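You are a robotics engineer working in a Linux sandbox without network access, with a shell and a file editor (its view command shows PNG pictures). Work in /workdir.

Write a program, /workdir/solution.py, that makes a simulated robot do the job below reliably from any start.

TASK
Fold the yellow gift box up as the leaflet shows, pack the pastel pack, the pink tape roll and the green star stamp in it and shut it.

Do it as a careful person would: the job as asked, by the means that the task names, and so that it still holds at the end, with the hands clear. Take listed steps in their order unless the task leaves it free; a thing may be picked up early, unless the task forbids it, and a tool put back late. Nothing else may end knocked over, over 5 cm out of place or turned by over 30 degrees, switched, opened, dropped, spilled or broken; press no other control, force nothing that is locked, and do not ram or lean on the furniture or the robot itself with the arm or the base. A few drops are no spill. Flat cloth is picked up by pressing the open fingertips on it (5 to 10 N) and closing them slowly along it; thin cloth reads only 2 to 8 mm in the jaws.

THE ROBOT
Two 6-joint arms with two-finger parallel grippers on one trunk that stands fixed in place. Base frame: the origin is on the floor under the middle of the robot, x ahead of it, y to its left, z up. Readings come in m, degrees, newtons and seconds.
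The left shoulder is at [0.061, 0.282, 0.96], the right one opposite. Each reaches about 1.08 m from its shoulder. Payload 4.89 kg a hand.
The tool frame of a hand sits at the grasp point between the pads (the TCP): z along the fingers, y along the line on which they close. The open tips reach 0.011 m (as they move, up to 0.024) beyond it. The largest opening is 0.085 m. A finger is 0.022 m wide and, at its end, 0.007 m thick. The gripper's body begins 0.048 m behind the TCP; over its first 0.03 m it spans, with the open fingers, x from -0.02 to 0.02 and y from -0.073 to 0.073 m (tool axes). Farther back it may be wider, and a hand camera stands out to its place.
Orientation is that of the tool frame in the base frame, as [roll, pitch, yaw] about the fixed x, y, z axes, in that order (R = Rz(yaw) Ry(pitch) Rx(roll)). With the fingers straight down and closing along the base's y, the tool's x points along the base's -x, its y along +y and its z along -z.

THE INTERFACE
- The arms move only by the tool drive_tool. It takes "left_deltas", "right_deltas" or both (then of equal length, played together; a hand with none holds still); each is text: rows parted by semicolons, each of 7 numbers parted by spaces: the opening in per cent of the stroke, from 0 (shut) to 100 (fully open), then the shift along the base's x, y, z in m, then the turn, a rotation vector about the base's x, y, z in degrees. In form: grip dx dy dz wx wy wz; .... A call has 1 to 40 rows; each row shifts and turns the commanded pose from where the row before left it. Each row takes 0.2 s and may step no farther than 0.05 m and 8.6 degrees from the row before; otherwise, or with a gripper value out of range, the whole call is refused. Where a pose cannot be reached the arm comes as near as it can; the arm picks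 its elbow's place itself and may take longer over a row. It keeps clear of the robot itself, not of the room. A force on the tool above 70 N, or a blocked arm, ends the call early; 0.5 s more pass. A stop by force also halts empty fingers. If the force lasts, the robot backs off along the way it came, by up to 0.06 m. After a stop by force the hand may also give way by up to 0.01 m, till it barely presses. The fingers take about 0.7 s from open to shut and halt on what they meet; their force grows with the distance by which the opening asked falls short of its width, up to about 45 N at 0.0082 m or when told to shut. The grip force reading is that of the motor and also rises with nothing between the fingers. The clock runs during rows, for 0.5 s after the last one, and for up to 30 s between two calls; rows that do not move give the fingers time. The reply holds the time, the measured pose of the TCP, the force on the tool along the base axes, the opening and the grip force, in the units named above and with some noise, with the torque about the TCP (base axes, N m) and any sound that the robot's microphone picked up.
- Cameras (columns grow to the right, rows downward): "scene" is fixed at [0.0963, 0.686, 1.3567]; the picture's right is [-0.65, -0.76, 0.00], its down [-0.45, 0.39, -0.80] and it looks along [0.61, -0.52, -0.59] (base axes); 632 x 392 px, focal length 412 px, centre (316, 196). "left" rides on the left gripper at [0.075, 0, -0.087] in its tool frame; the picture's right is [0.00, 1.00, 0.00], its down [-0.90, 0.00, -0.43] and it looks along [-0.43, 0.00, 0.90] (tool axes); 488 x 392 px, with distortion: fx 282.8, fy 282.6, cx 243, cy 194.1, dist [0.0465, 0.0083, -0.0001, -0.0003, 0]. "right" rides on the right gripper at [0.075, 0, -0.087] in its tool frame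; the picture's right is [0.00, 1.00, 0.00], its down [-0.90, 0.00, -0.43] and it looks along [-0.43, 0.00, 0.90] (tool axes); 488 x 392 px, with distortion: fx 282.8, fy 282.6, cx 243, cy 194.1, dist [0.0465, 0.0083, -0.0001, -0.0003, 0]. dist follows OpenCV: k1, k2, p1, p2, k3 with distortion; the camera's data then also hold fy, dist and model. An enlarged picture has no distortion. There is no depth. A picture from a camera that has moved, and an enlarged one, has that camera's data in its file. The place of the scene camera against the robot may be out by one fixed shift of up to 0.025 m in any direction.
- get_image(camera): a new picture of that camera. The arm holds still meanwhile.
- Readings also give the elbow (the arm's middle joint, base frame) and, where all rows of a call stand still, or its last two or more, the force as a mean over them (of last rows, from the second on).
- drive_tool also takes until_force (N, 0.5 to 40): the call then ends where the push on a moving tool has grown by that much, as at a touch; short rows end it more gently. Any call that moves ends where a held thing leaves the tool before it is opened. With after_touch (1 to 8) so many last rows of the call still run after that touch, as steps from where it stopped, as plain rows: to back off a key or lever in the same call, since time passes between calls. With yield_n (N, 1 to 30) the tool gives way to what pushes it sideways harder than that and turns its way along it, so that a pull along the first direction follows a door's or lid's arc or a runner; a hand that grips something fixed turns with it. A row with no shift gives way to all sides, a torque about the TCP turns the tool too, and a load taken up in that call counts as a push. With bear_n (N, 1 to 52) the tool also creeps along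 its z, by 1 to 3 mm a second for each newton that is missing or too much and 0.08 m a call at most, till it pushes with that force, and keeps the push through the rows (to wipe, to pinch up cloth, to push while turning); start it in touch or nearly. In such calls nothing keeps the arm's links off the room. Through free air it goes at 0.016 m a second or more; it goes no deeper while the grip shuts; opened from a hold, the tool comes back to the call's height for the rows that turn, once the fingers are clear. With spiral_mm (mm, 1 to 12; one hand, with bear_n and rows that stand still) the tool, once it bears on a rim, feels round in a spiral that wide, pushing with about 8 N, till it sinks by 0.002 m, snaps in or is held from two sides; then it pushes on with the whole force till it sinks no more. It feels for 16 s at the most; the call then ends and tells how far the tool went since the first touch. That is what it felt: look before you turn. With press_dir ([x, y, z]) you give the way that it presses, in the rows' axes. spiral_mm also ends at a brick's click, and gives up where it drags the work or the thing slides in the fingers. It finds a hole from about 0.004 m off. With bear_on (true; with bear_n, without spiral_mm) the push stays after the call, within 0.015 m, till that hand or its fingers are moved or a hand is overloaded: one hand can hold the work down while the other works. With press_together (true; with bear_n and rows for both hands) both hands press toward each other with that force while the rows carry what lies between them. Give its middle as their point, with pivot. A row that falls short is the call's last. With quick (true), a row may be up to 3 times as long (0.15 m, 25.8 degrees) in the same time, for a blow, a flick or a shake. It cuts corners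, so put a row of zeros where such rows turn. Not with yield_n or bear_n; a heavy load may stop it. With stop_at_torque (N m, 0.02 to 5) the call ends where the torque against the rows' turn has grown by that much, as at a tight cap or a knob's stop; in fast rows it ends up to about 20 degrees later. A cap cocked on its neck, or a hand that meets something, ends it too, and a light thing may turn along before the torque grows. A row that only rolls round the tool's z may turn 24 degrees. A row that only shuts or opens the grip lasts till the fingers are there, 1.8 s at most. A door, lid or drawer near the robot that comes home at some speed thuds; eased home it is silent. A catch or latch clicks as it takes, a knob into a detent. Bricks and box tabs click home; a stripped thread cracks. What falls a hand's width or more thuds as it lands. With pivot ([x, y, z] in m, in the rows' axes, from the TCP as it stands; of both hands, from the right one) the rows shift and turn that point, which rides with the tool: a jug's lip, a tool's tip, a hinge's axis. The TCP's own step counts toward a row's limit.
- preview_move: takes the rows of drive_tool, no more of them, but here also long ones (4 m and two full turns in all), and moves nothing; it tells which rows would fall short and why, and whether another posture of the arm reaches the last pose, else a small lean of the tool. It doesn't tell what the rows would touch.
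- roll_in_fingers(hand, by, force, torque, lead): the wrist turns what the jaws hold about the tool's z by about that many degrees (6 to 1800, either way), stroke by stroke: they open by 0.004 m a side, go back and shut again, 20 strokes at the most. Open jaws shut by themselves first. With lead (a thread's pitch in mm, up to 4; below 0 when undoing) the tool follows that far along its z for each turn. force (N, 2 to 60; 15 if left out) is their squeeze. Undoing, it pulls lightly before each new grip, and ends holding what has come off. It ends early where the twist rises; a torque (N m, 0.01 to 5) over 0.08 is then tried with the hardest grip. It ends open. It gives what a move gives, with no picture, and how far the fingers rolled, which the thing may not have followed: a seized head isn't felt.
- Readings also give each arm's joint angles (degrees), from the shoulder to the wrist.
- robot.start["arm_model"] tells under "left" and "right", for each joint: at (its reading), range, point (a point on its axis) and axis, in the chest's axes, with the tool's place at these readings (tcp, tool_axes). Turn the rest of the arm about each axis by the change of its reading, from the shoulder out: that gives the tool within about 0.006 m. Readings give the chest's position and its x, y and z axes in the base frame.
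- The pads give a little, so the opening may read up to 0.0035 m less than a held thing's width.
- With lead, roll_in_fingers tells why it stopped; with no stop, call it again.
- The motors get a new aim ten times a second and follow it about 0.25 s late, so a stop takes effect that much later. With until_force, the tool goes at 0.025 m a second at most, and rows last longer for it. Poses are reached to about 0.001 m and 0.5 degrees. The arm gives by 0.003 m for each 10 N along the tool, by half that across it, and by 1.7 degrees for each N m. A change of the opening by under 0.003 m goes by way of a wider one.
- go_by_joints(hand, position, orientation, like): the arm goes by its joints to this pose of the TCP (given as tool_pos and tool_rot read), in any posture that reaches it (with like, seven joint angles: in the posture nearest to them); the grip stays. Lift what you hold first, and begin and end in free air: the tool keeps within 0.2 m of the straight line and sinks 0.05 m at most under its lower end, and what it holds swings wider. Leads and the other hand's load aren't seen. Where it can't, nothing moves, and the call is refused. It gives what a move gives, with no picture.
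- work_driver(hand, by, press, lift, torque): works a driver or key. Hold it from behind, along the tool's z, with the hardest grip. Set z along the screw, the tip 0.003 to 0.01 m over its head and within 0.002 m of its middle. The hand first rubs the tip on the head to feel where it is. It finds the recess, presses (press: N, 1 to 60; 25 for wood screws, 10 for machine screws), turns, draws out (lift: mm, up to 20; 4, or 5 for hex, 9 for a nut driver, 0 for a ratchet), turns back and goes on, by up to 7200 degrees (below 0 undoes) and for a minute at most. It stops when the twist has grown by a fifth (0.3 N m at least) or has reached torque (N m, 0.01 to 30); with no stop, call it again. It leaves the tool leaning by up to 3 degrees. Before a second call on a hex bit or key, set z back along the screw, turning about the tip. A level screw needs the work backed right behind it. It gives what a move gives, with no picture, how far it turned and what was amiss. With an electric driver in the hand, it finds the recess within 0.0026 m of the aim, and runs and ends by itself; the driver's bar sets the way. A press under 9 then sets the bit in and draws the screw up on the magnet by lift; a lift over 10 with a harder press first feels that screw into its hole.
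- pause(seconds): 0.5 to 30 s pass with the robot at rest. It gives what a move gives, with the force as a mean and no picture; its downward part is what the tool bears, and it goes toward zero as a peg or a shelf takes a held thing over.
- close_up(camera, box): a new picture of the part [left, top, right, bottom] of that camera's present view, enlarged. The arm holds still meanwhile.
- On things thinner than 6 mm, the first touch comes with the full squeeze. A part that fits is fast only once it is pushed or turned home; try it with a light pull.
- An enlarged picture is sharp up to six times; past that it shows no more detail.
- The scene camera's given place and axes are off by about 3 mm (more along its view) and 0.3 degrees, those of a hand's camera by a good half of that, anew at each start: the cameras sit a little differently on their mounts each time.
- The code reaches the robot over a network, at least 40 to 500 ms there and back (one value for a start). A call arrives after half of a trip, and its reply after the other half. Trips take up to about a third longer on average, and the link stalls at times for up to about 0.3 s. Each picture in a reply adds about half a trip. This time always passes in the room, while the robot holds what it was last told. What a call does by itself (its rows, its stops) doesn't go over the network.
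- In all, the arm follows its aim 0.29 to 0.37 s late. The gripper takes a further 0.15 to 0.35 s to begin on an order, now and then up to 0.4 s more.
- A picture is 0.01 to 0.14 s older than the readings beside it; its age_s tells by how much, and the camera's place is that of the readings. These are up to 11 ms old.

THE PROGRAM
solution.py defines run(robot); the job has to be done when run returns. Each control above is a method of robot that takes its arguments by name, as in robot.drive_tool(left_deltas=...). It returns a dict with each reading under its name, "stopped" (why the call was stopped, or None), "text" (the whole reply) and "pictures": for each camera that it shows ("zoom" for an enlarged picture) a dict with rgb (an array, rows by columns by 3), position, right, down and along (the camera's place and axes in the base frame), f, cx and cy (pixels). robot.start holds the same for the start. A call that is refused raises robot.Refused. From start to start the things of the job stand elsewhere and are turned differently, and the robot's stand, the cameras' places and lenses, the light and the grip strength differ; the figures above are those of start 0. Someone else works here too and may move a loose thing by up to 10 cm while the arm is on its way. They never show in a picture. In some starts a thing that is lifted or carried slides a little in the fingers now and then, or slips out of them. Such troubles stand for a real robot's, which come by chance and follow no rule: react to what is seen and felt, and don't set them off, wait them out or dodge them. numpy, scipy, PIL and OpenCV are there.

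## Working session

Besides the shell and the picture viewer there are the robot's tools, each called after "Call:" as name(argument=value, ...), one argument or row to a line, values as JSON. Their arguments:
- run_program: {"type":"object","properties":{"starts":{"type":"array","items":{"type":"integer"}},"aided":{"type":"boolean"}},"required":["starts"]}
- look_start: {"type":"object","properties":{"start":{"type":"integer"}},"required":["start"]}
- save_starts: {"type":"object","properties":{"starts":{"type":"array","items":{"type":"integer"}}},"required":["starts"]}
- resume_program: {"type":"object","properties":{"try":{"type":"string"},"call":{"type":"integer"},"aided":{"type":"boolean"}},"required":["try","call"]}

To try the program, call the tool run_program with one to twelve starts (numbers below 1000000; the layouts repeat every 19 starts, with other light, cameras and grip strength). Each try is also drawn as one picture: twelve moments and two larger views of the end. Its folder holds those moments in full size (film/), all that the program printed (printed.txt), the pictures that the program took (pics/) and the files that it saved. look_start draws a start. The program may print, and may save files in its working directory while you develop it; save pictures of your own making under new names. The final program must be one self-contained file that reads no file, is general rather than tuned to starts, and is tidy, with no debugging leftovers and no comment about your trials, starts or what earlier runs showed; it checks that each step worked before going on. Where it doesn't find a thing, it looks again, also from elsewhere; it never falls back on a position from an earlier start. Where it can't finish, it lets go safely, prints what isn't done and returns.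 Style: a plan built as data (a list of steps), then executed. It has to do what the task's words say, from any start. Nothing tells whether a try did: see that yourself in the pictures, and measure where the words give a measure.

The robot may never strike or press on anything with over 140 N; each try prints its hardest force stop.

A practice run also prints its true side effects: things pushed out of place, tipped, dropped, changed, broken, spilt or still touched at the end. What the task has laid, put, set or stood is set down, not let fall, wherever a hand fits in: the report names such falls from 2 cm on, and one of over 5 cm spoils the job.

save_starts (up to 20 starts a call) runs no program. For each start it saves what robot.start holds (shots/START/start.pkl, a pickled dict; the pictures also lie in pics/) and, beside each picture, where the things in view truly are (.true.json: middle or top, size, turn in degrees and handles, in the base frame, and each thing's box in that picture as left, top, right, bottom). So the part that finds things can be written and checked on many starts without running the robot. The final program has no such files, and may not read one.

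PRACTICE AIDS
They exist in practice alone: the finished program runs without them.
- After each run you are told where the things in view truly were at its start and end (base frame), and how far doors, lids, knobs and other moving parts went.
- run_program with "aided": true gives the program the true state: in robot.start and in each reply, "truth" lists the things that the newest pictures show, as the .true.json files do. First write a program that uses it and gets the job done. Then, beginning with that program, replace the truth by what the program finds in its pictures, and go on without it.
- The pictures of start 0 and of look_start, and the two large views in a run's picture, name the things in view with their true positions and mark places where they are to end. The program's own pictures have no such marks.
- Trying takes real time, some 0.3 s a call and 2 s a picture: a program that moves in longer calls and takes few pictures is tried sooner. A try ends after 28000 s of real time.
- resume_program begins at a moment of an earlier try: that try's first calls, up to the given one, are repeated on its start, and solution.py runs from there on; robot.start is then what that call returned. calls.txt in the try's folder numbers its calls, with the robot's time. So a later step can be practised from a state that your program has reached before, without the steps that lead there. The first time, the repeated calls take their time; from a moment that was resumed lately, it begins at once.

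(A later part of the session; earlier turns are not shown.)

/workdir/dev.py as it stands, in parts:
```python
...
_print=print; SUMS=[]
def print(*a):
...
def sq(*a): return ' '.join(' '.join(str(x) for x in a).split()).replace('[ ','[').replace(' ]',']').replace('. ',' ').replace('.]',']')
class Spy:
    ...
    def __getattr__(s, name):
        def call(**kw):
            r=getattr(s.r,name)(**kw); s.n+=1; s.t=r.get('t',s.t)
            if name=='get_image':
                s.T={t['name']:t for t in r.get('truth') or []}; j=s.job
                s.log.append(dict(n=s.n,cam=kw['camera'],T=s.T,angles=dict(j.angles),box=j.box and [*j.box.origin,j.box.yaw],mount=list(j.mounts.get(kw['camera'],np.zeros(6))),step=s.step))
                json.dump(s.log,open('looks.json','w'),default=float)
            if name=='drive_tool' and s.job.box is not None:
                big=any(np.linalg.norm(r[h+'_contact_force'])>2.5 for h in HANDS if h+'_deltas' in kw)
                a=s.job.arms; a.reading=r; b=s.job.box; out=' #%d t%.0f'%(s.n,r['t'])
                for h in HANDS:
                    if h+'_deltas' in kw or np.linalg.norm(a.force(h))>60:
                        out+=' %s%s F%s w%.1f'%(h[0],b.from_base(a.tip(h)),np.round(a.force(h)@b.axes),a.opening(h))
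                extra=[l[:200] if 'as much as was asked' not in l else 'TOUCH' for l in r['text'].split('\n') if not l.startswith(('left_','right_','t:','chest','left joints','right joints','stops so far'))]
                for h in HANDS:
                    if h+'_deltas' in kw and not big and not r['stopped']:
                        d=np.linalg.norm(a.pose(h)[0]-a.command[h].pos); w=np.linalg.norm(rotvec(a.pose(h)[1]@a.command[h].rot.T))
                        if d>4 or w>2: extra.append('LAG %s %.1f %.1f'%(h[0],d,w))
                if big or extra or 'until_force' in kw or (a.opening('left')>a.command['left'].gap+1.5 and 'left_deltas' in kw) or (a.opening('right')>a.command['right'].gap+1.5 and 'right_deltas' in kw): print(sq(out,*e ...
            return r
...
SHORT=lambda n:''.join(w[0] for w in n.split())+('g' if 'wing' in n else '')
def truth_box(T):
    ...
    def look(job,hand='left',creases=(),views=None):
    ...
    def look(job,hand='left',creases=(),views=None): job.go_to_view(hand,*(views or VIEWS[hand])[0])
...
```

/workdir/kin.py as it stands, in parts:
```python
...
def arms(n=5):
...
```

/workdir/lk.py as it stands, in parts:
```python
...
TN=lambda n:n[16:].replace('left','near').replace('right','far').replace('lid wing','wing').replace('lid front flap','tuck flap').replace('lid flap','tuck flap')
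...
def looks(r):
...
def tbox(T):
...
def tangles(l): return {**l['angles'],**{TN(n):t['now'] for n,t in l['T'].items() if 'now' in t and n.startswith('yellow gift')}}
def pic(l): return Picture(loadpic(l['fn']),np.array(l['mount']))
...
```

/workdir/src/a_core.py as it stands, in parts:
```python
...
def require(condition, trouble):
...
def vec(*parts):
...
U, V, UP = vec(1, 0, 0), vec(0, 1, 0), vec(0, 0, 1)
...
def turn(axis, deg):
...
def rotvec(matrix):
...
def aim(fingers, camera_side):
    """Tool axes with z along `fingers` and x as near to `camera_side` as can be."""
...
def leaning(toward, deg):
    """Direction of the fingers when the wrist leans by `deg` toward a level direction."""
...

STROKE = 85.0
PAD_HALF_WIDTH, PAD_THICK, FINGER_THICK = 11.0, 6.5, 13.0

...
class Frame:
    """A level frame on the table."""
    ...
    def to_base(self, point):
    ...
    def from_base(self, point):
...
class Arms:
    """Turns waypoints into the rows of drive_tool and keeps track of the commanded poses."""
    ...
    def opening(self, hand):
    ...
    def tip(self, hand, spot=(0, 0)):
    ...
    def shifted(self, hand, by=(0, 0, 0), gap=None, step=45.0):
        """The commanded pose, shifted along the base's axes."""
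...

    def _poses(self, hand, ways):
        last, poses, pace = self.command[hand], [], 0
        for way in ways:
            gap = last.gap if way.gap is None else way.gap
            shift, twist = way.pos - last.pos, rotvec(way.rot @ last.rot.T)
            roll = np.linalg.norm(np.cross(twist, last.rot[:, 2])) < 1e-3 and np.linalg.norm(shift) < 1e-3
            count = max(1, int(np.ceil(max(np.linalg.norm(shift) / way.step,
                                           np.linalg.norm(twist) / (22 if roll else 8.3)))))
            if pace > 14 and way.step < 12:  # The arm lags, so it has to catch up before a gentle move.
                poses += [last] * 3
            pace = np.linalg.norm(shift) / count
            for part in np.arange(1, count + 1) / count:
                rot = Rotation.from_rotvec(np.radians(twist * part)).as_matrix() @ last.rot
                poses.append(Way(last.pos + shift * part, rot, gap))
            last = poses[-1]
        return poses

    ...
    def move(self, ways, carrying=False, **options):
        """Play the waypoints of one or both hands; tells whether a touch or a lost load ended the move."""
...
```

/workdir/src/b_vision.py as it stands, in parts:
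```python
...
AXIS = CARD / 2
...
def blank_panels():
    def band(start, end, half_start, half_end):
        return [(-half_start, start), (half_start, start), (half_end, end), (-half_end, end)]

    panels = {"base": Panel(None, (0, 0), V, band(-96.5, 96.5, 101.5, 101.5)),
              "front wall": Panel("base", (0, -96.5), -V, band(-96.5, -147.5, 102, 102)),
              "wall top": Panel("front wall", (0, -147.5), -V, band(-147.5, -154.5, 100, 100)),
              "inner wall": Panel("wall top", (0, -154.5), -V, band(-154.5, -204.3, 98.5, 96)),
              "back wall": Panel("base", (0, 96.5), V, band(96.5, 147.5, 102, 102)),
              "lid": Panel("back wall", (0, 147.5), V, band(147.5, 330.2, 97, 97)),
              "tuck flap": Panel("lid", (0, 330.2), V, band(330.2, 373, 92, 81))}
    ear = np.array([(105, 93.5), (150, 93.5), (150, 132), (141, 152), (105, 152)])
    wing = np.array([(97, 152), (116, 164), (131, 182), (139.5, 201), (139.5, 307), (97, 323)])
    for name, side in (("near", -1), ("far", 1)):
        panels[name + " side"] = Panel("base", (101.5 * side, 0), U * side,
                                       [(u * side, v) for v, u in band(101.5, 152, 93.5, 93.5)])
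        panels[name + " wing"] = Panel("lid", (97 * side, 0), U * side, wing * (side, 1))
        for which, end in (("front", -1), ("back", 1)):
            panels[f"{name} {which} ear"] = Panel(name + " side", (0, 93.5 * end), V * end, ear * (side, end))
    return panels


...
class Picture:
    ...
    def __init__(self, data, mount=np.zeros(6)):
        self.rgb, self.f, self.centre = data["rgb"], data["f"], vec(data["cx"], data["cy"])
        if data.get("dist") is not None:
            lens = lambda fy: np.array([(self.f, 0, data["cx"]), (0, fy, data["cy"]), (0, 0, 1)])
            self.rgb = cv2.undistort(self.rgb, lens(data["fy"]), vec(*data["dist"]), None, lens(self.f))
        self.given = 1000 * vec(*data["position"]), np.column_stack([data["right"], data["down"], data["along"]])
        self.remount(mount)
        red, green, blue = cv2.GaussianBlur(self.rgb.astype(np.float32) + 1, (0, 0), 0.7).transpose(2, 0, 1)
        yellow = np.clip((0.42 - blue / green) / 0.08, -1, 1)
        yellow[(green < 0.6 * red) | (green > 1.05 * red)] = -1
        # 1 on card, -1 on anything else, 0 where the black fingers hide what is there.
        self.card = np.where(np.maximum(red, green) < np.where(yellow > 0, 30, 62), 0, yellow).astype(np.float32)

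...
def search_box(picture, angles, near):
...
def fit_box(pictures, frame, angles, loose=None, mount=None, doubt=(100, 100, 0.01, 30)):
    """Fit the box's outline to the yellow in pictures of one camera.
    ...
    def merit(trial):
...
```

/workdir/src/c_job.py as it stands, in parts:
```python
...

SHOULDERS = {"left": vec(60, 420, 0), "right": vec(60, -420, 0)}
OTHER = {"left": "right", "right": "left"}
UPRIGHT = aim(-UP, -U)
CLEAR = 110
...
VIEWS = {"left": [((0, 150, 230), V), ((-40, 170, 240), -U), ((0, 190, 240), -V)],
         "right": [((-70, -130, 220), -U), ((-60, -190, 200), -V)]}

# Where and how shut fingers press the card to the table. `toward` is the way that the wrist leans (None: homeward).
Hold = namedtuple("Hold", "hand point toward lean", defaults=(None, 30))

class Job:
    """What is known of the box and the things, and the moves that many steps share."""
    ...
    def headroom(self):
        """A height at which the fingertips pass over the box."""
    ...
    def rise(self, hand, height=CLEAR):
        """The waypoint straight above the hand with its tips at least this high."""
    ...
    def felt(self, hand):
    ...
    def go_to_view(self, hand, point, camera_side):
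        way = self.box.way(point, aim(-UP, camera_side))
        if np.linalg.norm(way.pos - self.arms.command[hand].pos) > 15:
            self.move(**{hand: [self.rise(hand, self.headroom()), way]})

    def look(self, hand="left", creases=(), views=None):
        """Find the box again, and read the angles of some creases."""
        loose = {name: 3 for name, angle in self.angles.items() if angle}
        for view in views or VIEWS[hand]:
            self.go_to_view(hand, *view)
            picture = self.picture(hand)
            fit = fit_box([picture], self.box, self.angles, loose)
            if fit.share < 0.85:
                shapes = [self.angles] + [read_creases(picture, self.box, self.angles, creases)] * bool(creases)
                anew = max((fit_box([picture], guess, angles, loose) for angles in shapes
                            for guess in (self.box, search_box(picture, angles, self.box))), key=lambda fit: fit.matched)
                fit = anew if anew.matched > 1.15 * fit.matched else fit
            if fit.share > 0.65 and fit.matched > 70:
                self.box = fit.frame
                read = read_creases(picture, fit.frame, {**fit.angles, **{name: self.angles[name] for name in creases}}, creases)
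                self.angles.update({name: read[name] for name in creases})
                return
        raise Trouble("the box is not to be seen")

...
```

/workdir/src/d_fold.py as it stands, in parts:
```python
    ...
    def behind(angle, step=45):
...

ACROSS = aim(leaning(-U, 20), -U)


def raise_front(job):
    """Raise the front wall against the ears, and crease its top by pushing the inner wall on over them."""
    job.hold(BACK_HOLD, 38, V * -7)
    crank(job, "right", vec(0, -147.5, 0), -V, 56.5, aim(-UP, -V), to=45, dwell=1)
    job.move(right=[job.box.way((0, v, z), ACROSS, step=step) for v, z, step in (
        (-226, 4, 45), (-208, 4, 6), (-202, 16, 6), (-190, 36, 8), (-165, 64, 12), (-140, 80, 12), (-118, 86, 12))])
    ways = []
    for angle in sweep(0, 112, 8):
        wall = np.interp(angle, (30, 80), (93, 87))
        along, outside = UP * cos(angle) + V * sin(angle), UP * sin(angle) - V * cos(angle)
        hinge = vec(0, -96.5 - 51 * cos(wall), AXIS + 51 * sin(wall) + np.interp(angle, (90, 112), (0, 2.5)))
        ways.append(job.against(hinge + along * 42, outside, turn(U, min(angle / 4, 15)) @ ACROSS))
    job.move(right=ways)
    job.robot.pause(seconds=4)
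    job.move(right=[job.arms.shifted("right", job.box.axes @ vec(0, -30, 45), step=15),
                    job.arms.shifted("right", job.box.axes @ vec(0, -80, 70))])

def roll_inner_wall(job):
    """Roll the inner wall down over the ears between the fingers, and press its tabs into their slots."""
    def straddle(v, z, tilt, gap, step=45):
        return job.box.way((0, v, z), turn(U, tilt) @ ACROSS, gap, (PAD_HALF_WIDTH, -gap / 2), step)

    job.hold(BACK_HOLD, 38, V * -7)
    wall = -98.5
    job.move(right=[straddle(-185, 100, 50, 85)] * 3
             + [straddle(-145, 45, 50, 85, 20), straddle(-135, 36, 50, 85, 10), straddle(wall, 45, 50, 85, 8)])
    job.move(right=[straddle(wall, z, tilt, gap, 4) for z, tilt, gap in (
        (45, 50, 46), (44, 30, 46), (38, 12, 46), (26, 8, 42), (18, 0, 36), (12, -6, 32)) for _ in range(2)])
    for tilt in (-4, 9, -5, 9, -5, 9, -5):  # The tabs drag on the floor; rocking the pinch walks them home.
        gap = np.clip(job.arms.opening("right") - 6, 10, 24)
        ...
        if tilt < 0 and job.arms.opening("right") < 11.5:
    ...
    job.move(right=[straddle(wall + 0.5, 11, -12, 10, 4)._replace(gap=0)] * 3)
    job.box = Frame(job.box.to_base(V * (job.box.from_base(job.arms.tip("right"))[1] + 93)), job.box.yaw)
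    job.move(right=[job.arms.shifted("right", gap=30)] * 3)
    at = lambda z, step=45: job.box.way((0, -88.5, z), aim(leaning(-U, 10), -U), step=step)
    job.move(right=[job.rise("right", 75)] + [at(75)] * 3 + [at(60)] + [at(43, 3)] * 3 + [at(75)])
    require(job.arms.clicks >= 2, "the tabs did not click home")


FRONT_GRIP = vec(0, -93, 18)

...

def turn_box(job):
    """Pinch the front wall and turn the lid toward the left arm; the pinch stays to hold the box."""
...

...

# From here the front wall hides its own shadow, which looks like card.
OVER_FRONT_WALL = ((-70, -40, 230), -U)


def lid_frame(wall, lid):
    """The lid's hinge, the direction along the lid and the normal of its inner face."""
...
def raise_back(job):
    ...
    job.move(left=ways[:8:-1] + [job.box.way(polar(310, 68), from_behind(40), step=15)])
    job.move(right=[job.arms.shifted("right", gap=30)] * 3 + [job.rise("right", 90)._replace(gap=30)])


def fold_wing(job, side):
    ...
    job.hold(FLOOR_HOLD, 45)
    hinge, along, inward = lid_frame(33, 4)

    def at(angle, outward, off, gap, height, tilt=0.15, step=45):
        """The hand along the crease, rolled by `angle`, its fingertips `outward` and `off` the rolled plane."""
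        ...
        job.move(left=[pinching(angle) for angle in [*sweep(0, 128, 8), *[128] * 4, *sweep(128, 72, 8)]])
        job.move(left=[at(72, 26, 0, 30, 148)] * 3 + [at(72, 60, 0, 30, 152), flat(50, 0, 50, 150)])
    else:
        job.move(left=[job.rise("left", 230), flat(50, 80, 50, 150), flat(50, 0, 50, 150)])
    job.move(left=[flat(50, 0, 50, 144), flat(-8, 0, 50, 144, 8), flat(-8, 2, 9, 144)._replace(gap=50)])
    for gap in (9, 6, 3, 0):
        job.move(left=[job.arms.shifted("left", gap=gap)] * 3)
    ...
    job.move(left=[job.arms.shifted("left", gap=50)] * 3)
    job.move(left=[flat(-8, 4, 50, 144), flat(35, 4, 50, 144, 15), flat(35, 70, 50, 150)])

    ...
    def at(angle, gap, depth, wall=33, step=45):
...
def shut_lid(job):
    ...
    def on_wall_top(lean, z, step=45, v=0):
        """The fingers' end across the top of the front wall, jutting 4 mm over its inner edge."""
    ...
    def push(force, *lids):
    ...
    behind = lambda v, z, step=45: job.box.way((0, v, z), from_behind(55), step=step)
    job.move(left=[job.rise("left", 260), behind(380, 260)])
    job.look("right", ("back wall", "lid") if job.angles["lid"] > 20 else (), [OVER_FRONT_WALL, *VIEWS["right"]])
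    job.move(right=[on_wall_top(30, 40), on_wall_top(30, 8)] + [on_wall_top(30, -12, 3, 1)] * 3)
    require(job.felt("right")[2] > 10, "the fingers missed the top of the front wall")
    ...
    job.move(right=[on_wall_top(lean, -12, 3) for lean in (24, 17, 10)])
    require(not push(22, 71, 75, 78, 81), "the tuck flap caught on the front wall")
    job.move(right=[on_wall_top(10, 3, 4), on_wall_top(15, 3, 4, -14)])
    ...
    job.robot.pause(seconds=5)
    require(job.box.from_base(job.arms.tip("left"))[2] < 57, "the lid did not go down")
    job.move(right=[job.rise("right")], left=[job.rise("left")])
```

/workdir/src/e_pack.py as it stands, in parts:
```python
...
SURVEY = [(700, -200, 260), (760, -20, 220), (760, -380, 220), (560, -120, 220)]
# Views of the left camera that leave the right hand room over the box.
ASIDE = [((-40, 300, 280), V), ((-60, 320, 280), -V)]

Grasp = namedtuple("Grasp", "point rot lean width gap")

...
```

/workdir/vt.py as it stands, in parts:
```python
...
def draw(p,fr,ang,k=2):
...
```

```bash
cd /workdir; python3 -c "
from lk import *
l=min(looks('47:40'),key=lambda l:abs(l['n']-218)); p=pic(l); f=tbox(l['T'])
a=draw(p,f,tangles(l),3)[250:850,450:1250]
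b=cv2.resize(p.rgb[:,:,::-1],None,fx=3,fy=3,interpolation=cv2.INTER_NEAREST)[250:850,450:1250]
l2=min(looks('47:53'),key=lambda l:abs(l['n']-121)); p2=pic(l2)
c=cv2.resize(draw(p2,tbox(l2['T']),tangles(l2),2),(800,600))
d=cv2.cvtColor(cv2.resize(((p2.card+1)*127).astype(np.uint8),(800,600)),cv2.COLOR_GRAY2BGR)
cv2.imwrite('tmp/m.png',np.vstack([np.hstack([a,b]),np.hstack([c,d])]))
print(l['mount'])
"
```

```text
[-0.24066194258980925, 0.4697766782084275, -0.516683591468794, -0.1674900846501122, 0.1906893405905029, 0.10050901115702769]
```

View /workdir/tmp/m.png

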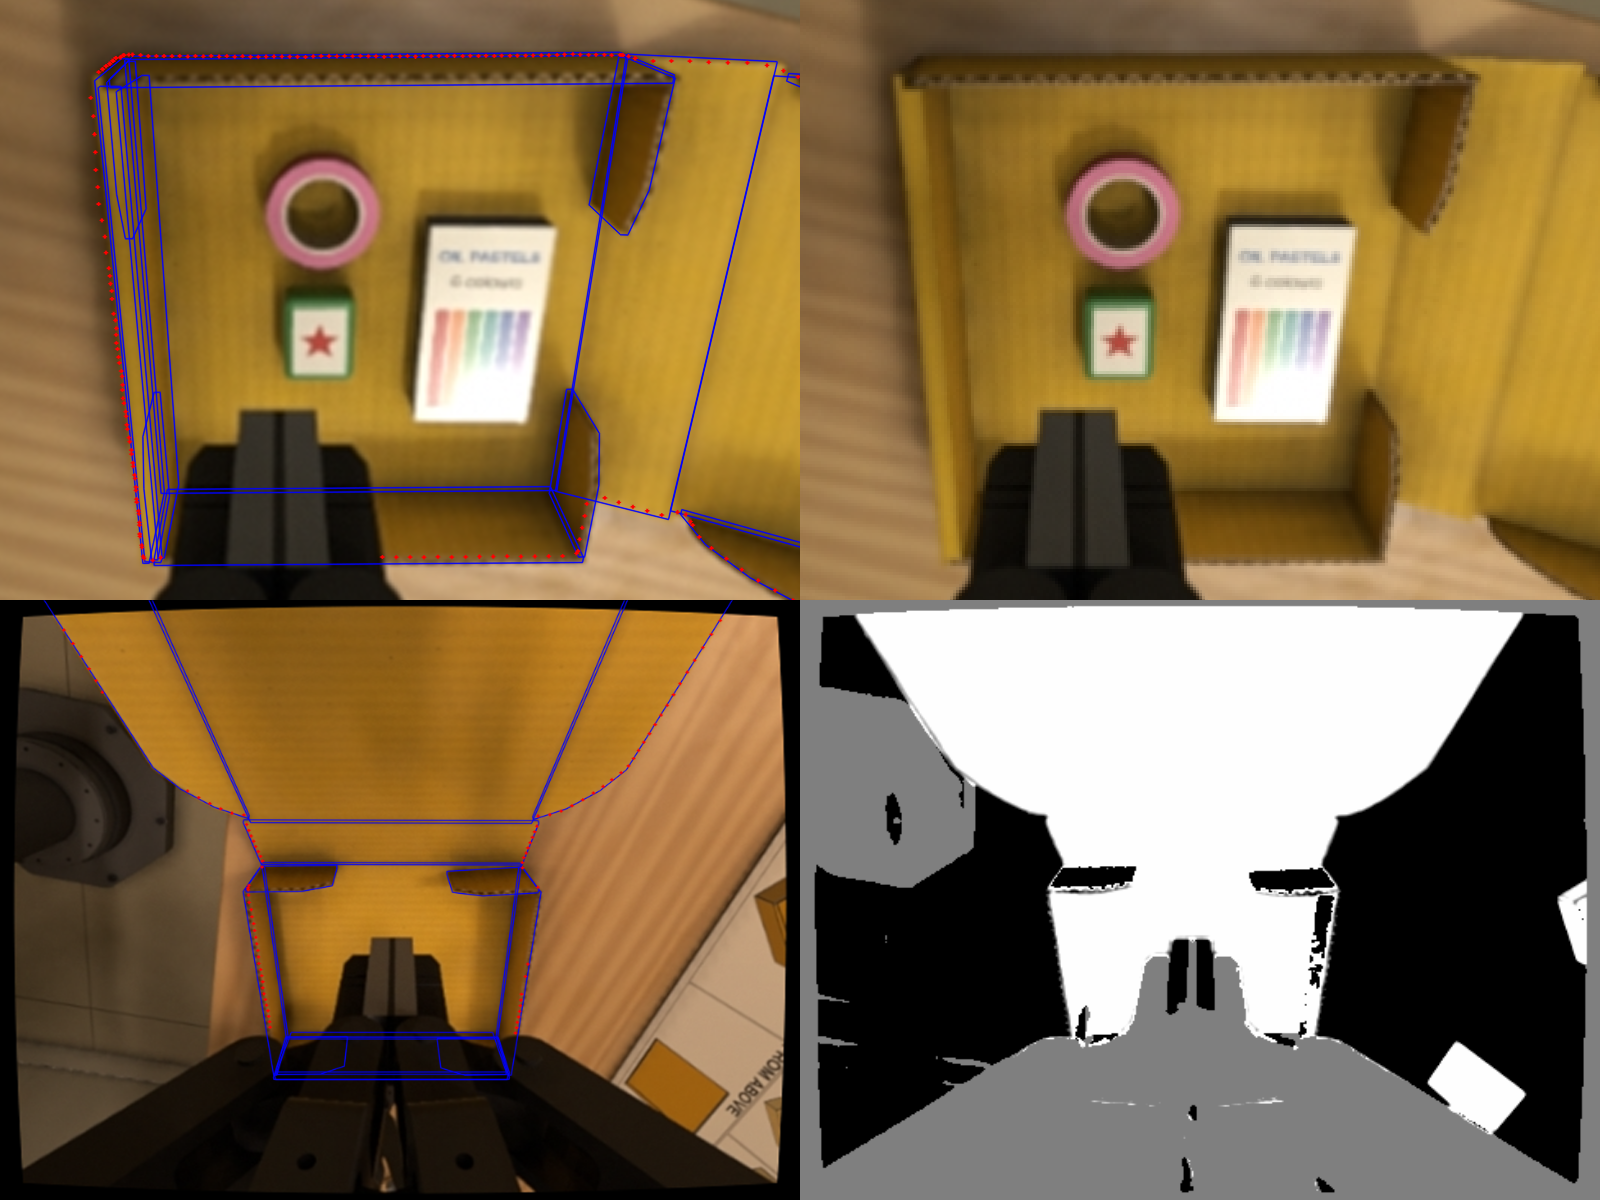

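```bash
cd /workdir; cat > ex/e53.py <<'EOF'
_mv=Job.move
def mv(job,options=None,**ways):
    r=_mv(job,options,**ways)
    if 'left' in ways and job.robot.n>124 and job.robot.n<150:
        job.robot.get_image(camera='scene'); T=job.robot.T
        print(sq('   T',job.box.from_base(job.arms.tip('left')),np.round(job.felt('left'),1),'w%.1f'%job.arms.opening('left'),*['%s=%.0f'%(SHORT(TN(n)),t['now']) for n,t in T.items() if 'now' in t and ('lid' in n or 'back wall' in n)],'yaw',truth_box(T) and round(truth_box(T).yaw,1)))
    return r
Job.move=mv
EOF
python3 b.py 13-13 47:53 ex/e53.py once
python3 - <<'EOF'
from lk import *
import glob
rows=[]
fs=[f for n in range(38) for f in glob.glob(f'shots/{n}/pics/000_left.png')]+[looks(d[5:8]+':'+d.split('start')[1])[4]['fn'] for d in sorted(glob.glob('runs/04[67]*'))]
for f in fs:
    im=cv2.GaussianBlur(cv2.imread(f).astype(np.float32)+1,(0,0),.7); b,g,r=im.transpose(2,0,1); bg,gr=b/g,g/r
    card=(bg<.36)&(g>50)&(gr>.5); wood=(bg>.42)&(bg<.8)&(g>70)&(gr<.9)&(gr>.55)
    if card.sum()>500: rows.append((np.median(gr[card]),np.median(bg[card]),np.median(gr[wood]),np.median(bg[wood]),np.median(g[card]),f[:18]))
rows.sort()
for r in rows[:6]+rows[-5:]: print('%.2f %.2f wood %.2f %.2f g%.0f %s'%r)
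A=np.array([r[:5] for r in rows]); print(A.min(0),A.max(0),A.mean(0),A.std(0))
EOF
```

```text
resume 047_start53 119
0.69 0.27 wood 0.70 0.62 g124 /workdir/runs/047_
0.74 0.29 wood 0.75 0.62 g138 shots/5/pics/000_l
0.74 0.28 wood 0.74 0.60 g120 shots/32/pics/000_
0.74 0.28 wood 0.78 0.62 g129 shots/37/pics/000_
0.75 0.28 wood 0.84 0.68 g99 shots/23/pics/000_
0.75 0.29 wood 0.75 0.61 g120 /workdir/runs/047_
0.81 0.31 wood 0.81 0.64 g134 /workdir/runs/046_
0.81 0.33 wood 0.82 0.64 g206 shots/11/pics/000_
0.81 0.33 wood 0.83 0.68 g135 /workdir/runs/046_
0.82 0.33 wood 0.82 0.66 g149 shots/7/pics/000_l
0.84 0.32 wood 0.85 0.63 g176 shots/10/pics/000_
[ 0.7  0.3  0.7  0.6 98.6] [  0.8   0.3   0.9   0.7 206.3] [  0.8   0.3   0.8   0.6 138.7] [ 0.   0.   0.   0.  21.6]
```

Call:
resume_program(
  try="047_start53",
  call=119,
  aided=true,
)

```text
start 53: the program ran to its end; ended at 343 s after 15 calls; force stops 0; side effects: none; picture: runs/048_start53/film.png
truly, at the start (base frame, m): yellow gift box middle [0.816, 0.216, 0.741], turned 2.0 degrees; pastel pack middle [0.841, -0.188, 0.754], turned -38.0 degrees; yellow gift box inside top [0.816, 0.218, 0.743], turned 2.0 degrees; pink tape roll middle [0.793, -0.267, 0.754], turned -44.0 degrees; green star stamp middle [0.722, -0.286, 0.755], turned -56.0 degrees; yellow gift box left back ear middle [0.684, 0.333, 0.741], turned to 0.0 degrees (shut 90.0, open 0.0); yellow gift box left side middle [0.689, 0.212, 0.741], turned to 0.0 degrees (shut 90.0, open 0.0); yellow gift box left lid wing middle [0.69, 0.455, 0.741], turned to 0.0 degrees (shut 90.0, open 0.0); yellow gift box left front ear middle [0.693, 0.089, 0.741], turned to -0.0 degrees (shut 90.0, open 0.0); yellow gift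 box back wall middle [0.811, 0.338, 0.741], turned to -0.0 degrees (shut 90.0, open 0.0); yellow gift box lid middle [0.807, 0.455, 0.741], turned to 0.0 degrees (shut 90.0, open 0.0); yellow gift box front wall middle [0.82, 0.094, 0.741], turned to -0.0 degrees (shut 90.0, open 0.0); wooden board middle [0.796, -0.235, 0.745], turned -44.0 degrees; yellow gift box wall top middle [0.821, 0.065, 0.741], turned to -0.0 degrees (shut 90.0, open 0.0)
truly, at the end (base frame, m): yellow gift box middle [0.719, 0.177, 0.742], turned 13.0 degrees; yellow gift box inside top [0.719, 0.178, 0.743], turned 13.0 degrees; yellow gift box wall top middle [0.741, 0.086, 0.793], turned to 84.0 degrees (shut 90.0, open 0.0); yellow gift box inner wall middle [0.74, 0.089, 0.768], turned to 95.1 degrees (shut 90.0, open 0.0); yellow gift box front wall middle [0.741, 0.083, 0.767], turned to 89.5 degrees (shut 90.0, open 0.0); yellow gift box left side middle [0.621, 0.154, 0.767], turned to 91.2 degrees (shut 90.0, open 0.0); yellow gift box right side middle [0.819, 0.2, 0.767], turned to 89.0 degrees (shut 90.0, open 0.0); yellow gift box left back ear middle [0.628, 0.251, 0.766], turned to 90.5 degrees (shut 90.0, open 0.0); yellow gift box right back ear middle [0.77, 0.283, 0.768], turned to 92.1 degrees (shut 90.0, open 0.0); yellow gift box back wall middle [0.691, 0.296, 0.742], turned to -0.2 degrees (shut 90.0, open 0.0); yellow gift box lid middle [0.665, 0.41, 0.745], turned to 2.5 degrees (shut 90.0, open 0.0); yellow gift box left lid wing middle [0.55, 0.386, 0.746], turned to 0.0 degrees (shut 90.0, open 0.0); yellow gift box right lid wing middle [0.778, 0.44, 0.746], turned to 0.1 degrees (shut 90.0, open 0.0); yellow gift box lid flap middle [0.639, 0.519, 0.754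], turned to 9.6 degrees (shut 90.0, open 0.0); leaflet middle [1.067, 0.217, 0.873], turned -91.0 degrees; wooden board middle [0.796, -0.235, 0.745], turned -44.0 degrees
truly, parts that move: yellow gift box left back ear turns from 90 (shut) to 0 (open) degrees: 0 at the start, -63.2 to 157.3 on the way, 90.5 at the end; yellow gift box left side turns from 90 (shut) to 0 (open) degrees: 0 at the start, 0 to 156.2 on the way, 91.2 at the end; yellow gift box left lid wing turns from 90 (shut) to 0 (open) degrees: 0 at the start, 0 to 0 on the way, 0 at the end; yellow gift box left front ear turns from 90 (shut) to 0 (open) degrees: -0 at the start, -63.2 to 154.7 on the way, 89.6 at the end; yellow gift box back wall turns from 90 (shut) to 0 (open) degrees: -0 at the start, -0.2 to 0.8 on the way, -0.2 at the end; yellow gift box lid turns from 90 (shut) to 0 (open) degrees: 0 at the start, -1.3 to 4.6 on the way, 2.5 at the end; yellow gift box front wall turns from 90 (shut) to 0 (open) degrees: -0 at the start, -0.1 to 90.5 on the way, 89.5 at the end; yellow gift box wall top turns from 90 (shut) to 0 (open) degrees: -0 at the start, -0 to 97.5 on the way, 84 at the end
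SUMMARY t343 rt39 ["'fold near wing in': box is not to be seen", 'GAVE UP']
```

```bash
cd /workdir; cat vt.py | head -20; sed -i 's/yellow\[(green < 0.6 \* red)/yellow[(green < 0.48 * red)/' src/b_vision.py; cat > ev.py <<'EOF'
"""ev.py runs... : refit all logged looks offline"""
from lk import *
import sys,collections
from multiprocessing import Pool
def job(a):
    r,l=a; f=tbox(l['T'])
    if f is None or not l['box'] or l['cam']=='scene': return None
    p=pic(l); b=Frame(l['box'][:3],l['box'][3]); out=[]
    for lock in (3,0.4):
        locked=('front wall','near side','far side','wall top','inner wall') if l['angles']['inner wall'] else ()
        ang=dict(l['angles'])
        if locked and lock<1: ang.update({'front wall':89.5,'near side':90,'far side':89.5})
        loose={n:(lock if n in locked else 3) for n,a in ang.items() if a}
        ft=fit_box([p],b,ang,loose); out+=[*f.from_base(ft.frame.origin)[:2],ft.frame.yaw-f.yaw,ft.share]
    return (l['step'],l['cam']),out,r,l['n']
if __name__=='__main__':
    R=[d[5:8]+':'+d.split('start')[1] for a in sys.argv[1:] for d in sorted(glob.glob('runs/%s*'%a))]
    res=[x for x in Pool(8).map(job,[(r,l) for r in R for l in looks(r) if l['step']>=10 and not (16<=l['step']<=18 and l['cam']=='right')]) if x]
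    G=collections.defaultdict(list)
    for k,o,r,n in res: G[k].append(o)
    np.set_printoptions(precision=2,suppress=True,linewidth=200)
    for k in sorted(G):
        A=np.array(G[k]); A=A[A[:,3]>.6]; print(k,len(G[k]),len(A),'mean',A.mean(0),'sd',A.std(0)[[0,1,4,5]],'minshare %.2f'%A[:,7].min())
EOF
nproc; time python3 ev.py 047
```

```text
import glob,json,time,pickle
exec(''.join(open(f).read() for f in sorted(glob.glob('/workdir/src/[abc]_*.py'))))
np.set_printoptions(precision=1,suppress=True,linewidth=200)
def loadpic(fn):
    c=json.load(open(fn.replace('.png','.json'))); c['rgb']=cv2.imread(fn)[:,:,::-1].copy(); return c
def truth(n):
    return {t['name']:t for c in ('scene','left','right') for t in json.load(open(f'/workdir/shots/{n}/pics/000_{c}.true.json'))['things']}
def tframe(n):
    T=truth(n); b=T['yellow gift box']
    P=np.array([(np.array(T['yellow gift box '+k]['pivot'])[:2]*1e3) for k in ('front wall','lid','back wall','inner wall','wall top') if 'yellow gift box '+k in T])
    d=np.linalg.svd(P-P.mean(0))[2][0]; y=(np.degrees(np.arctan2(-d[0],d[1]))+90)%180-90
    return Frame((b['centre'][0]*1e3,b['centre'][1]*1e3,740),np.clip(y,b['yaw']-.5,b['yaw']+.5))
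def draw(p,fr,ang,k=2):
    im=cv2.resize(p.rgb[:,:,::-1],None,fx=k,fy=k,interpolation=cv2.INTER_CUBIC)
    for part in folded(ang).values():
        px=(p.project(fr.to_base(part))+.5)*k-.5
        cv2.polylines(im,[cv2.convexHull(np.round(np.clip(px,-9999,9999)*8).astype(np.int32))],True,(255,0,0),1,cv2.LINE_AA,3)
    r=trace_rim(p,fr,ang,4)
    for q in r.pixel: cv2.circle(im,tuple(np.round(((q+.5)*k-.5)*8).astype(int)),12,(0,0,255),-1,cv2.LINE_AA,3)
    return im
2
(10, 'right') 8 8 mean [-0.2  -1.92  0.19  0.82  0.13 -1.81  0.21  0.81] sd [0.76 1.07 0.84 1.07] minshare 0.79
(11, 'left') 8 8 mean [-0.62  1.3  -0.05  0.97 -0.48  1.28 -0.02  0.98] sd [0.8  0.98 0.86 0.98] minshare 0.96
(12, 'left') 8 8 mean [-0.44  1.26  0.01  0.97 -0.26  1.27  0.04  0.97] sd [0.86 0.99 0.88 0.95] minshare 0.94
(13, 'left') 18 17 mean [-0.49  0.65 -0.18  0.9  -0.27  0.63 -0.13  0.9 ] sd [0.72 1.01 0.79 0.93] minshare 0.60
(14, 'left') 7 7 mean [-1.03  0.34 -0.16  0.89 -0.77  0.33 -0.12  0.9 ] sd [0.4  1.12 0.42 1.08] minshare 0.87
(15, 'left') 7 7 mean [-0.73  0.26 -0.1   0.88 -0.65  0.3  -0.09  0.88] sd [0.56 1.18 0.64 1.1 ] minshare 0.86
(16, 'left') 22 22 mean [-1.86  2.07 -0.16  0.88 -1.34  2.05 -0.06  0.87] sd [0.91 1.25 0.71 1.27] minshare 0.81
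(17, 'left') 21 21 mean [-1.79  1.91 -0.08  0.88 -1.36  1.96  0.    0.88] sd [0.94 1.05 0.74 0.98] minshare 0.81
(18, 'left') 21 21 mean [-1.77  1.78 -0.07  0.86 -1.34  1.85  0.01  0.85] sd [0.84 0.99 0.84 0.98] minshare 0.76
(19, 'left') 14 5 mean [-1.22  0.94  0.14  0.91 -0.88  0.72  0.06  0.92] sd [0.82 0.86 0.65 1.03] minshare 0.89
(19, 'right') 12 11 mean [-0.08 -2.99  0.18  0.85 -0.03 -3.1   0.2   0.86] sd [0.49 0.93 0.52 0.59] minshare 0.77
real	0m16.787s
user	0m32.426s
sys	0m0.482s
```

```bash
cd /workdir; python3 - <<'EOF'
import re
def sub(fn,a,b):
    s=open(fn).read(); assert s.count(a)==1,(fn,a,s.count(a)); open(fn,'w').write(s.replace(a,b))
sub('src/b_vision.py','band(-147.5, -154.5, 100, 100)','band(-147.5 + AXIS, -154.5 - AXIS, 100, 100)')
sub('src/a_core.py','''STROKE = 85.0
''','''SHOULDERS = {"left": vec(60, 420, 0), "right": vec(60, -420, 0)}
STROKE = 85.0
''')
sub('src/c_job.py','''SHOULDERS = {"left": vec(60, 420, 0), "right": vec(60, -420, 0)}
''','')
sub('src/a_core.py','''    def _poses(self, hand, ways):
        last, poses, pace = self.command[hand], [], 0
        for way in ways:
''','''    def _round_the_near_side(self, hand, ways):
        """The wrist cannot turn its camera away from the shoulder, so a wide turn may have to go the long way round."""
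        for last, way in zip([self.command[hand], *ways], ways):
            twist, home = rotvec(way.rot @ last.rot.T), (SHOULDERS[hand] - way.pos) * (1, 1, 0)
            if np.linalg.norm(twist) > 120:
                halfway = turn(twist, np.linalg.norm(twist) / 2) @ last.rot
                if halfway[:, 0] @ home < 0:
                    yield way._replace(pos=(last.pos + way.pos) / 2, rot=halfway @ turn(UP, 180))
            yield way

    def _poses(self, hand, ways):
        last, poses, pace = self.command[hand], [], 0
        for way in self._round_the_near_side(hand, ways):
''')
sub('src/c_job.py','''self.rise(hand, self.headroom()), way]''','''self.rise(hand, self.headroom())] + [way] * 3''')
sub('src/c_job.py','''                anew = max((fit_box([picture], guess, angles, loose) for angles in shapes
                            for guess in (self.box, search_box(picture, angles, self.box))), key=lambda fit: fit.matched)
                fit = anew if anew.matched > 1.15 * fit.matched else fit
''','''                anew = max((fit_box([picture], guess, angles, loose) for angles in shapes
                            for guess in (self.box, search_box(picture, angles, self.box))), key=merit)
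                fit = anew if merit(anew) > 1.25 * merit(fit) else fit
''')
sub('src/c_job.py','''        loose = {name: 3 for name, angle in self.angles.items() if angle}
''','''        loose, merit = {name: 3 for name, angle in self.angles.items() if angle}, lambda fit: fit.matched * fit.share ** 2
''')
# pinch gives the wall's place
sub('src/d_fold.py','''    job.box = Frame(job.box.to_base(V * (job.box.from_base(job.arms.tip("right"))[1] + 93)), job.box.yaw)
    job.move(right=[job.arms.shifted("right", gap=30)] * 3)
''','''    release_front(job)
''')
s=open('src/d_fold.py').read()
i,j=s.index('FRONT_GRIP = vec(0, -93, 18)'),s.index('def turn_box(job):')
s=s[:i]+s[j:]
s=s.replace('''ACROSS = aim(leaning(-U, 20), -U)

''','''ACROSS = aim(leaning(-U, 20), -U)
FRONT_GRIP = vec(0, -93, 18)


def pinch_front(job):
    job.move(right=[job.rise("right", 75)] + [job.box.way(FRONT_GRIP + UP * 57, ACROSS, 35)] * 3
             + [job.box.way(FRONT_GRIP, ACROSS, 35, step=20)]
             + [job.box.way(FRONT_GRIP, ACROSS, 12)._replace(gap=0)] * 2)
    job.move(right=[job.arms.shifted("right")])
    require(6 < job.arms.opening("right") < 15, "the fingers missed the front wall")


def release_front(job):
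    """Let go of the front wall. The pinch tells more exactly than a picture where the wall stands."""
    job.box = Frame(job.box.to_base(V * (job.box.from_base(job.arms.tip("right")) - FRONT_GRIP)), job.box.yaw)
    job.move(right=[job.arms.shifted("right", gap=30)] * 3)
    job.move(right=[job.rise("right", 80)])

''')
s=s.replace('''job.move(right=[job.rise("right", 75)] + [at(75)] * 3 + [at(60)]''','''job.move(right=[at(75)] * 3 + [at(60)]''')
s=s.replace('''    job.move(right=[job.arms.shifted("right", gap=30)] * 3 + [job.rise("right", 90)._replace(gap=30)])
''','''    release_front(job)
''')
s=s.replace('''# From here the front wall hides its own shadow, which looks like card.
OVER_FRONT_WALL = ((-70, -40, 230), -U)


''','')
s=s.replace('''    job.move(left=[job.rise("left", 260), behind(380, 260)])
    job.look("right", ("back wall", "lid") if job.angles["lid"] > 20 else (), [OVER_FRONT_WALL, *VIEWS["right"]])
    job.move(right=[on_wall_top(30, 40), on_wall_top(30, 8)]''','''    height = lambda: job.box.from_base(job.arms.tip("left"))[2]
    job.look(creases=("back wall", "lid") if job.angles["lid"] > 20 else (), views=ASIDE + VIEWS["left"])
    job.move(left=[job.rise("left", 260), behind(380, 260)])
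    pinch_front(job)
    release_front(job)
    job.move(right=[on_wall_top(30, 40), on_wall_top(30, 8)]''')
s=s.replace('''    require(not push(22, 71, 75, 78, 81), "the tuck flap''','''    require(not push(22, 71, 75, 78, 81) and height() < 72.5, "the tuck flap''')
s=s.replace('''job.box.from_base(job.arms.tip("left"))[2] < 57,''','''height() < 57,''')
s=s.replace('''hinge, along, inward = lid_frame(33, 4)''','''hinge, along, inward = lid_frame(32.5, 3.5)''')
s=s.replace('''[at(72, 60, 0, 30, 152), flat(50, 0, 50, 150)])
    else:
        job.move(left=[job.rise("left", 230), flat(50, 80, 50, 150), flat(50, 0, 50, 150)])
    job.move(left=[flat(50, 0, 50, 144), flat(-8, 0, 50, 144, 8), flat(-8, 2, 9, 144)._replace(gap=50)])
''','''[at(72, 26, 0, 30, 192), flat(50, -5, 50, 192)])
    else:
        job.move(left=[job.rise("left", 230), flat(50, 80, 50, 192), flat(50, -5, 50, 192)])
    job.move(left=[flat(50, -5, 50, 144), flat(-8, -5, 50, 144, 8)])
''')
s=s.replace('''[flat(-8, 4, 50, 144), flat(35, 4, 50, 144, 15), flat(35, 70, 50, 150)]''','''[flat(-8, 4, 50, 144), flat(50, 4, 50, 144, 15), flat(50, 70, 50, 150)]''')
open('src/d_fold.py','w').write(s)
sub('src/e_pack.py','''# Views of the left camera that leave the right hand room over the box.
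ASIDE = [((-40, 300, 280), V), ((-60, 320, 280), -V)]

''','')
sub('src/c_job.py','''
# Where and how shut fingers''','''# Views of the left camera that leave the right hand room over the box.
ASIDE = [((-40, 300, 280), V), ((-60, 320, 280), -V)]

# Where and how shut fingers''')
sub('dev.py',"if d>4 or w>2:","if d>9 or w>2:")
EOF
cat > ex/e53.py <<'EOF'
_mv=Job.move
def mv(job,options=None,**ways):
    r=_mv(job,options,**ways)
    if 'left' in ways and getattr(job.robot,'step',0) in (13,14) and 'is_dry' not in dir(job.robot) and job.arms.command['left'].gap in (30,50):
        job.robot.get_image(camera='scene'); T=job.robot.T
        print(sq('   T',job.box.from_base(job.arms.tip('left')),np.round(job.felt('left'),1),'w%.1f'%job.arms.opening('left'),*['%s=%.0f'%(SHORT(TN(n)),t['now']) for n,t in T.items() if 'now' in t and ('lid' in n or 'back wall' in n)]))
    return r
Job.move=mv
EOF
python3 - <<'EOF'
s=open('/workdir/ex/e53.py').read()
open('/workdir/tmp/dbg.py','w').write('''
_r=Arms._round_the_near_side
def r(s,h,ways):
    o=list(_r(s,h,ways))
    if len(o)>len(ways): _print('DETOUR',h,s.robot.stage)
    return o
Arms._round_the_near_side=r
''')
EOF
python3 b.py 0-19 tmp/dbg.py; python3 dry.py 0 5 8 16; rm -f log.txt; python3 ev.py 047 | cut -c1-120
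```

```text
                    0        5        8        16      
0 find blank        355/88   335/85   408/92   467/85   (8, 8) w2 80 t 1
1 measure blank     158/25   159/79   158/48   158/42   (7, 8) w2 66 t 23
2 raise near side    60/80    61/88    61/46    60/60   (8, 7) w2 80 t 32
3 draw box near     117/19   119/71   120/56   116/39   (4, 7) w2 66 t 25
4 raise far side     73/51    73/68    73/41    73/42   (8, 8) w2 79 t 39
5 fold far back ea   70/65    71/82    70/62    71/62   (8, 8) w2 80 t 19
6 fold near back e   37/85    37/99    30/84    31/84   (8, 7) w2 80 t 19
7 fold far front e   46/57    47/70    47/42    47/44   (8, 8) w2 66 t 28
8 fold near front    92/40    92/72    92/66    92/64   (8, 7) w2 60 t 35
9 raise front wall   67/38    67/71    67/65    67/63   (8, 8) w2 68 t 33
10 roll inner wall   47/29    48/68    48/62    47/61   (8, 8) w2 51 t 28
11 turn box          67/38    68/71    68/64    67/63   (8, 11) w2 60 t 15
12 raise back wall  104/70   104/86   104/73   104/73   (10, 5) w2 43 t 35
13 fold near wing i 116/63   118/80   115/67   115/66   (7, 5) w2 36 t 45
14 fold far wing in 154/50   156/71   153/52   153/52   (7, 4) w2 44 t 36
15 fold tuck flap i  41/89    43/102   41/89    41/89   (5, 5) w2 18 t 26
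16 pack pastel pack 154/30   156/55   153/36   153/36   (7, 4) w2 69 t 36
17 pack pink tape r 173/30   173/55   173/36   173/36   (7, 4) w2 70 t 33
18 pack green star  223/27   222/63   222/45   222/45   (7, 4) w2 68 t 35
19 shut lid          68/41    68/63    67/45    67/45   (8, 7) w2 39 t 55
(10, 'right') 8 8 mean [-0.2  -1.92  0.19  0.82  0.13 -1.81  0.21  0.81] sd [0.76 1.07 0.84 1.07] minshare 0.79
(11, 'left') 8 8 mean [-0.62  1.3  -0.05  0.97 -0.48  1.28 -0.02  0.98] sd [0.8  0.98 0.86 0.98] minshare 0.96
(12, 'left') 8 8 mean [-0.44  1.26  0.01  0.97 -0.26  1.27  0.04  0.97] sd [0.86 0.99 0.88 0.95] minshare 0.94
(13, 'left') 18 17 mean [-0.49  0.65 -0.18  0.9  -0.27  0.65 -0.13  0.9 ] sd [0.72 1.01 0.8  0.94] minshare 0.63
(14, 'left') 7 7 mean [-1.03  0.34 -0.16  0.89 -0.77  0.33 -0.12  0.9 ] sd [0.4  1.12 0.42 1.08] minshare 0.87
(15, 'left') 7 7 mean [-0.73  0.26 -0.1   0.88 -0.65  0.3  -0.09  0.88] sd [0.56 1.18 0.64 1.1 ] minshare 0.86
(16, 'left') 22 22 mean [-1.89  2.11 -0.17  0.87 -1.35  2.11 -0.06  0.87] sd [0.9  1.23 0.72 1.24] minshare 0.82
(17, 'left') 21 21 mean [-1.82  1.99 -0.08  0.89 -1.41  2.07 -0.01  0.88] sd [0.91 1.02 0.79 0.95] minshare 0.78
(18, 'left') 21 21 mean [-1.82  1.89 -0.08  0.86 -1.33  1.91  0.02  0.85] sd [0.91 0.96 0.79 0.91] minshare 0.76
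(19, 'left') 14 5 mean [-1.22  0.94  0.14  0.91 -0.88  0.72  0.06  0.92] sd [0.82 0.86 0.65 1.03] minshare 0.89
(19, 'right') 12 11 mean [-0.05 -1.89  0.08  0.85  0.03 -1.14  0.08  0.85] sd [0.52 0.91 0.56 0.65] minshare 0.75
```

```bash
cd /workdir; python3 b.py 0-19 ex/e53.py
```

```text
(no output)
```

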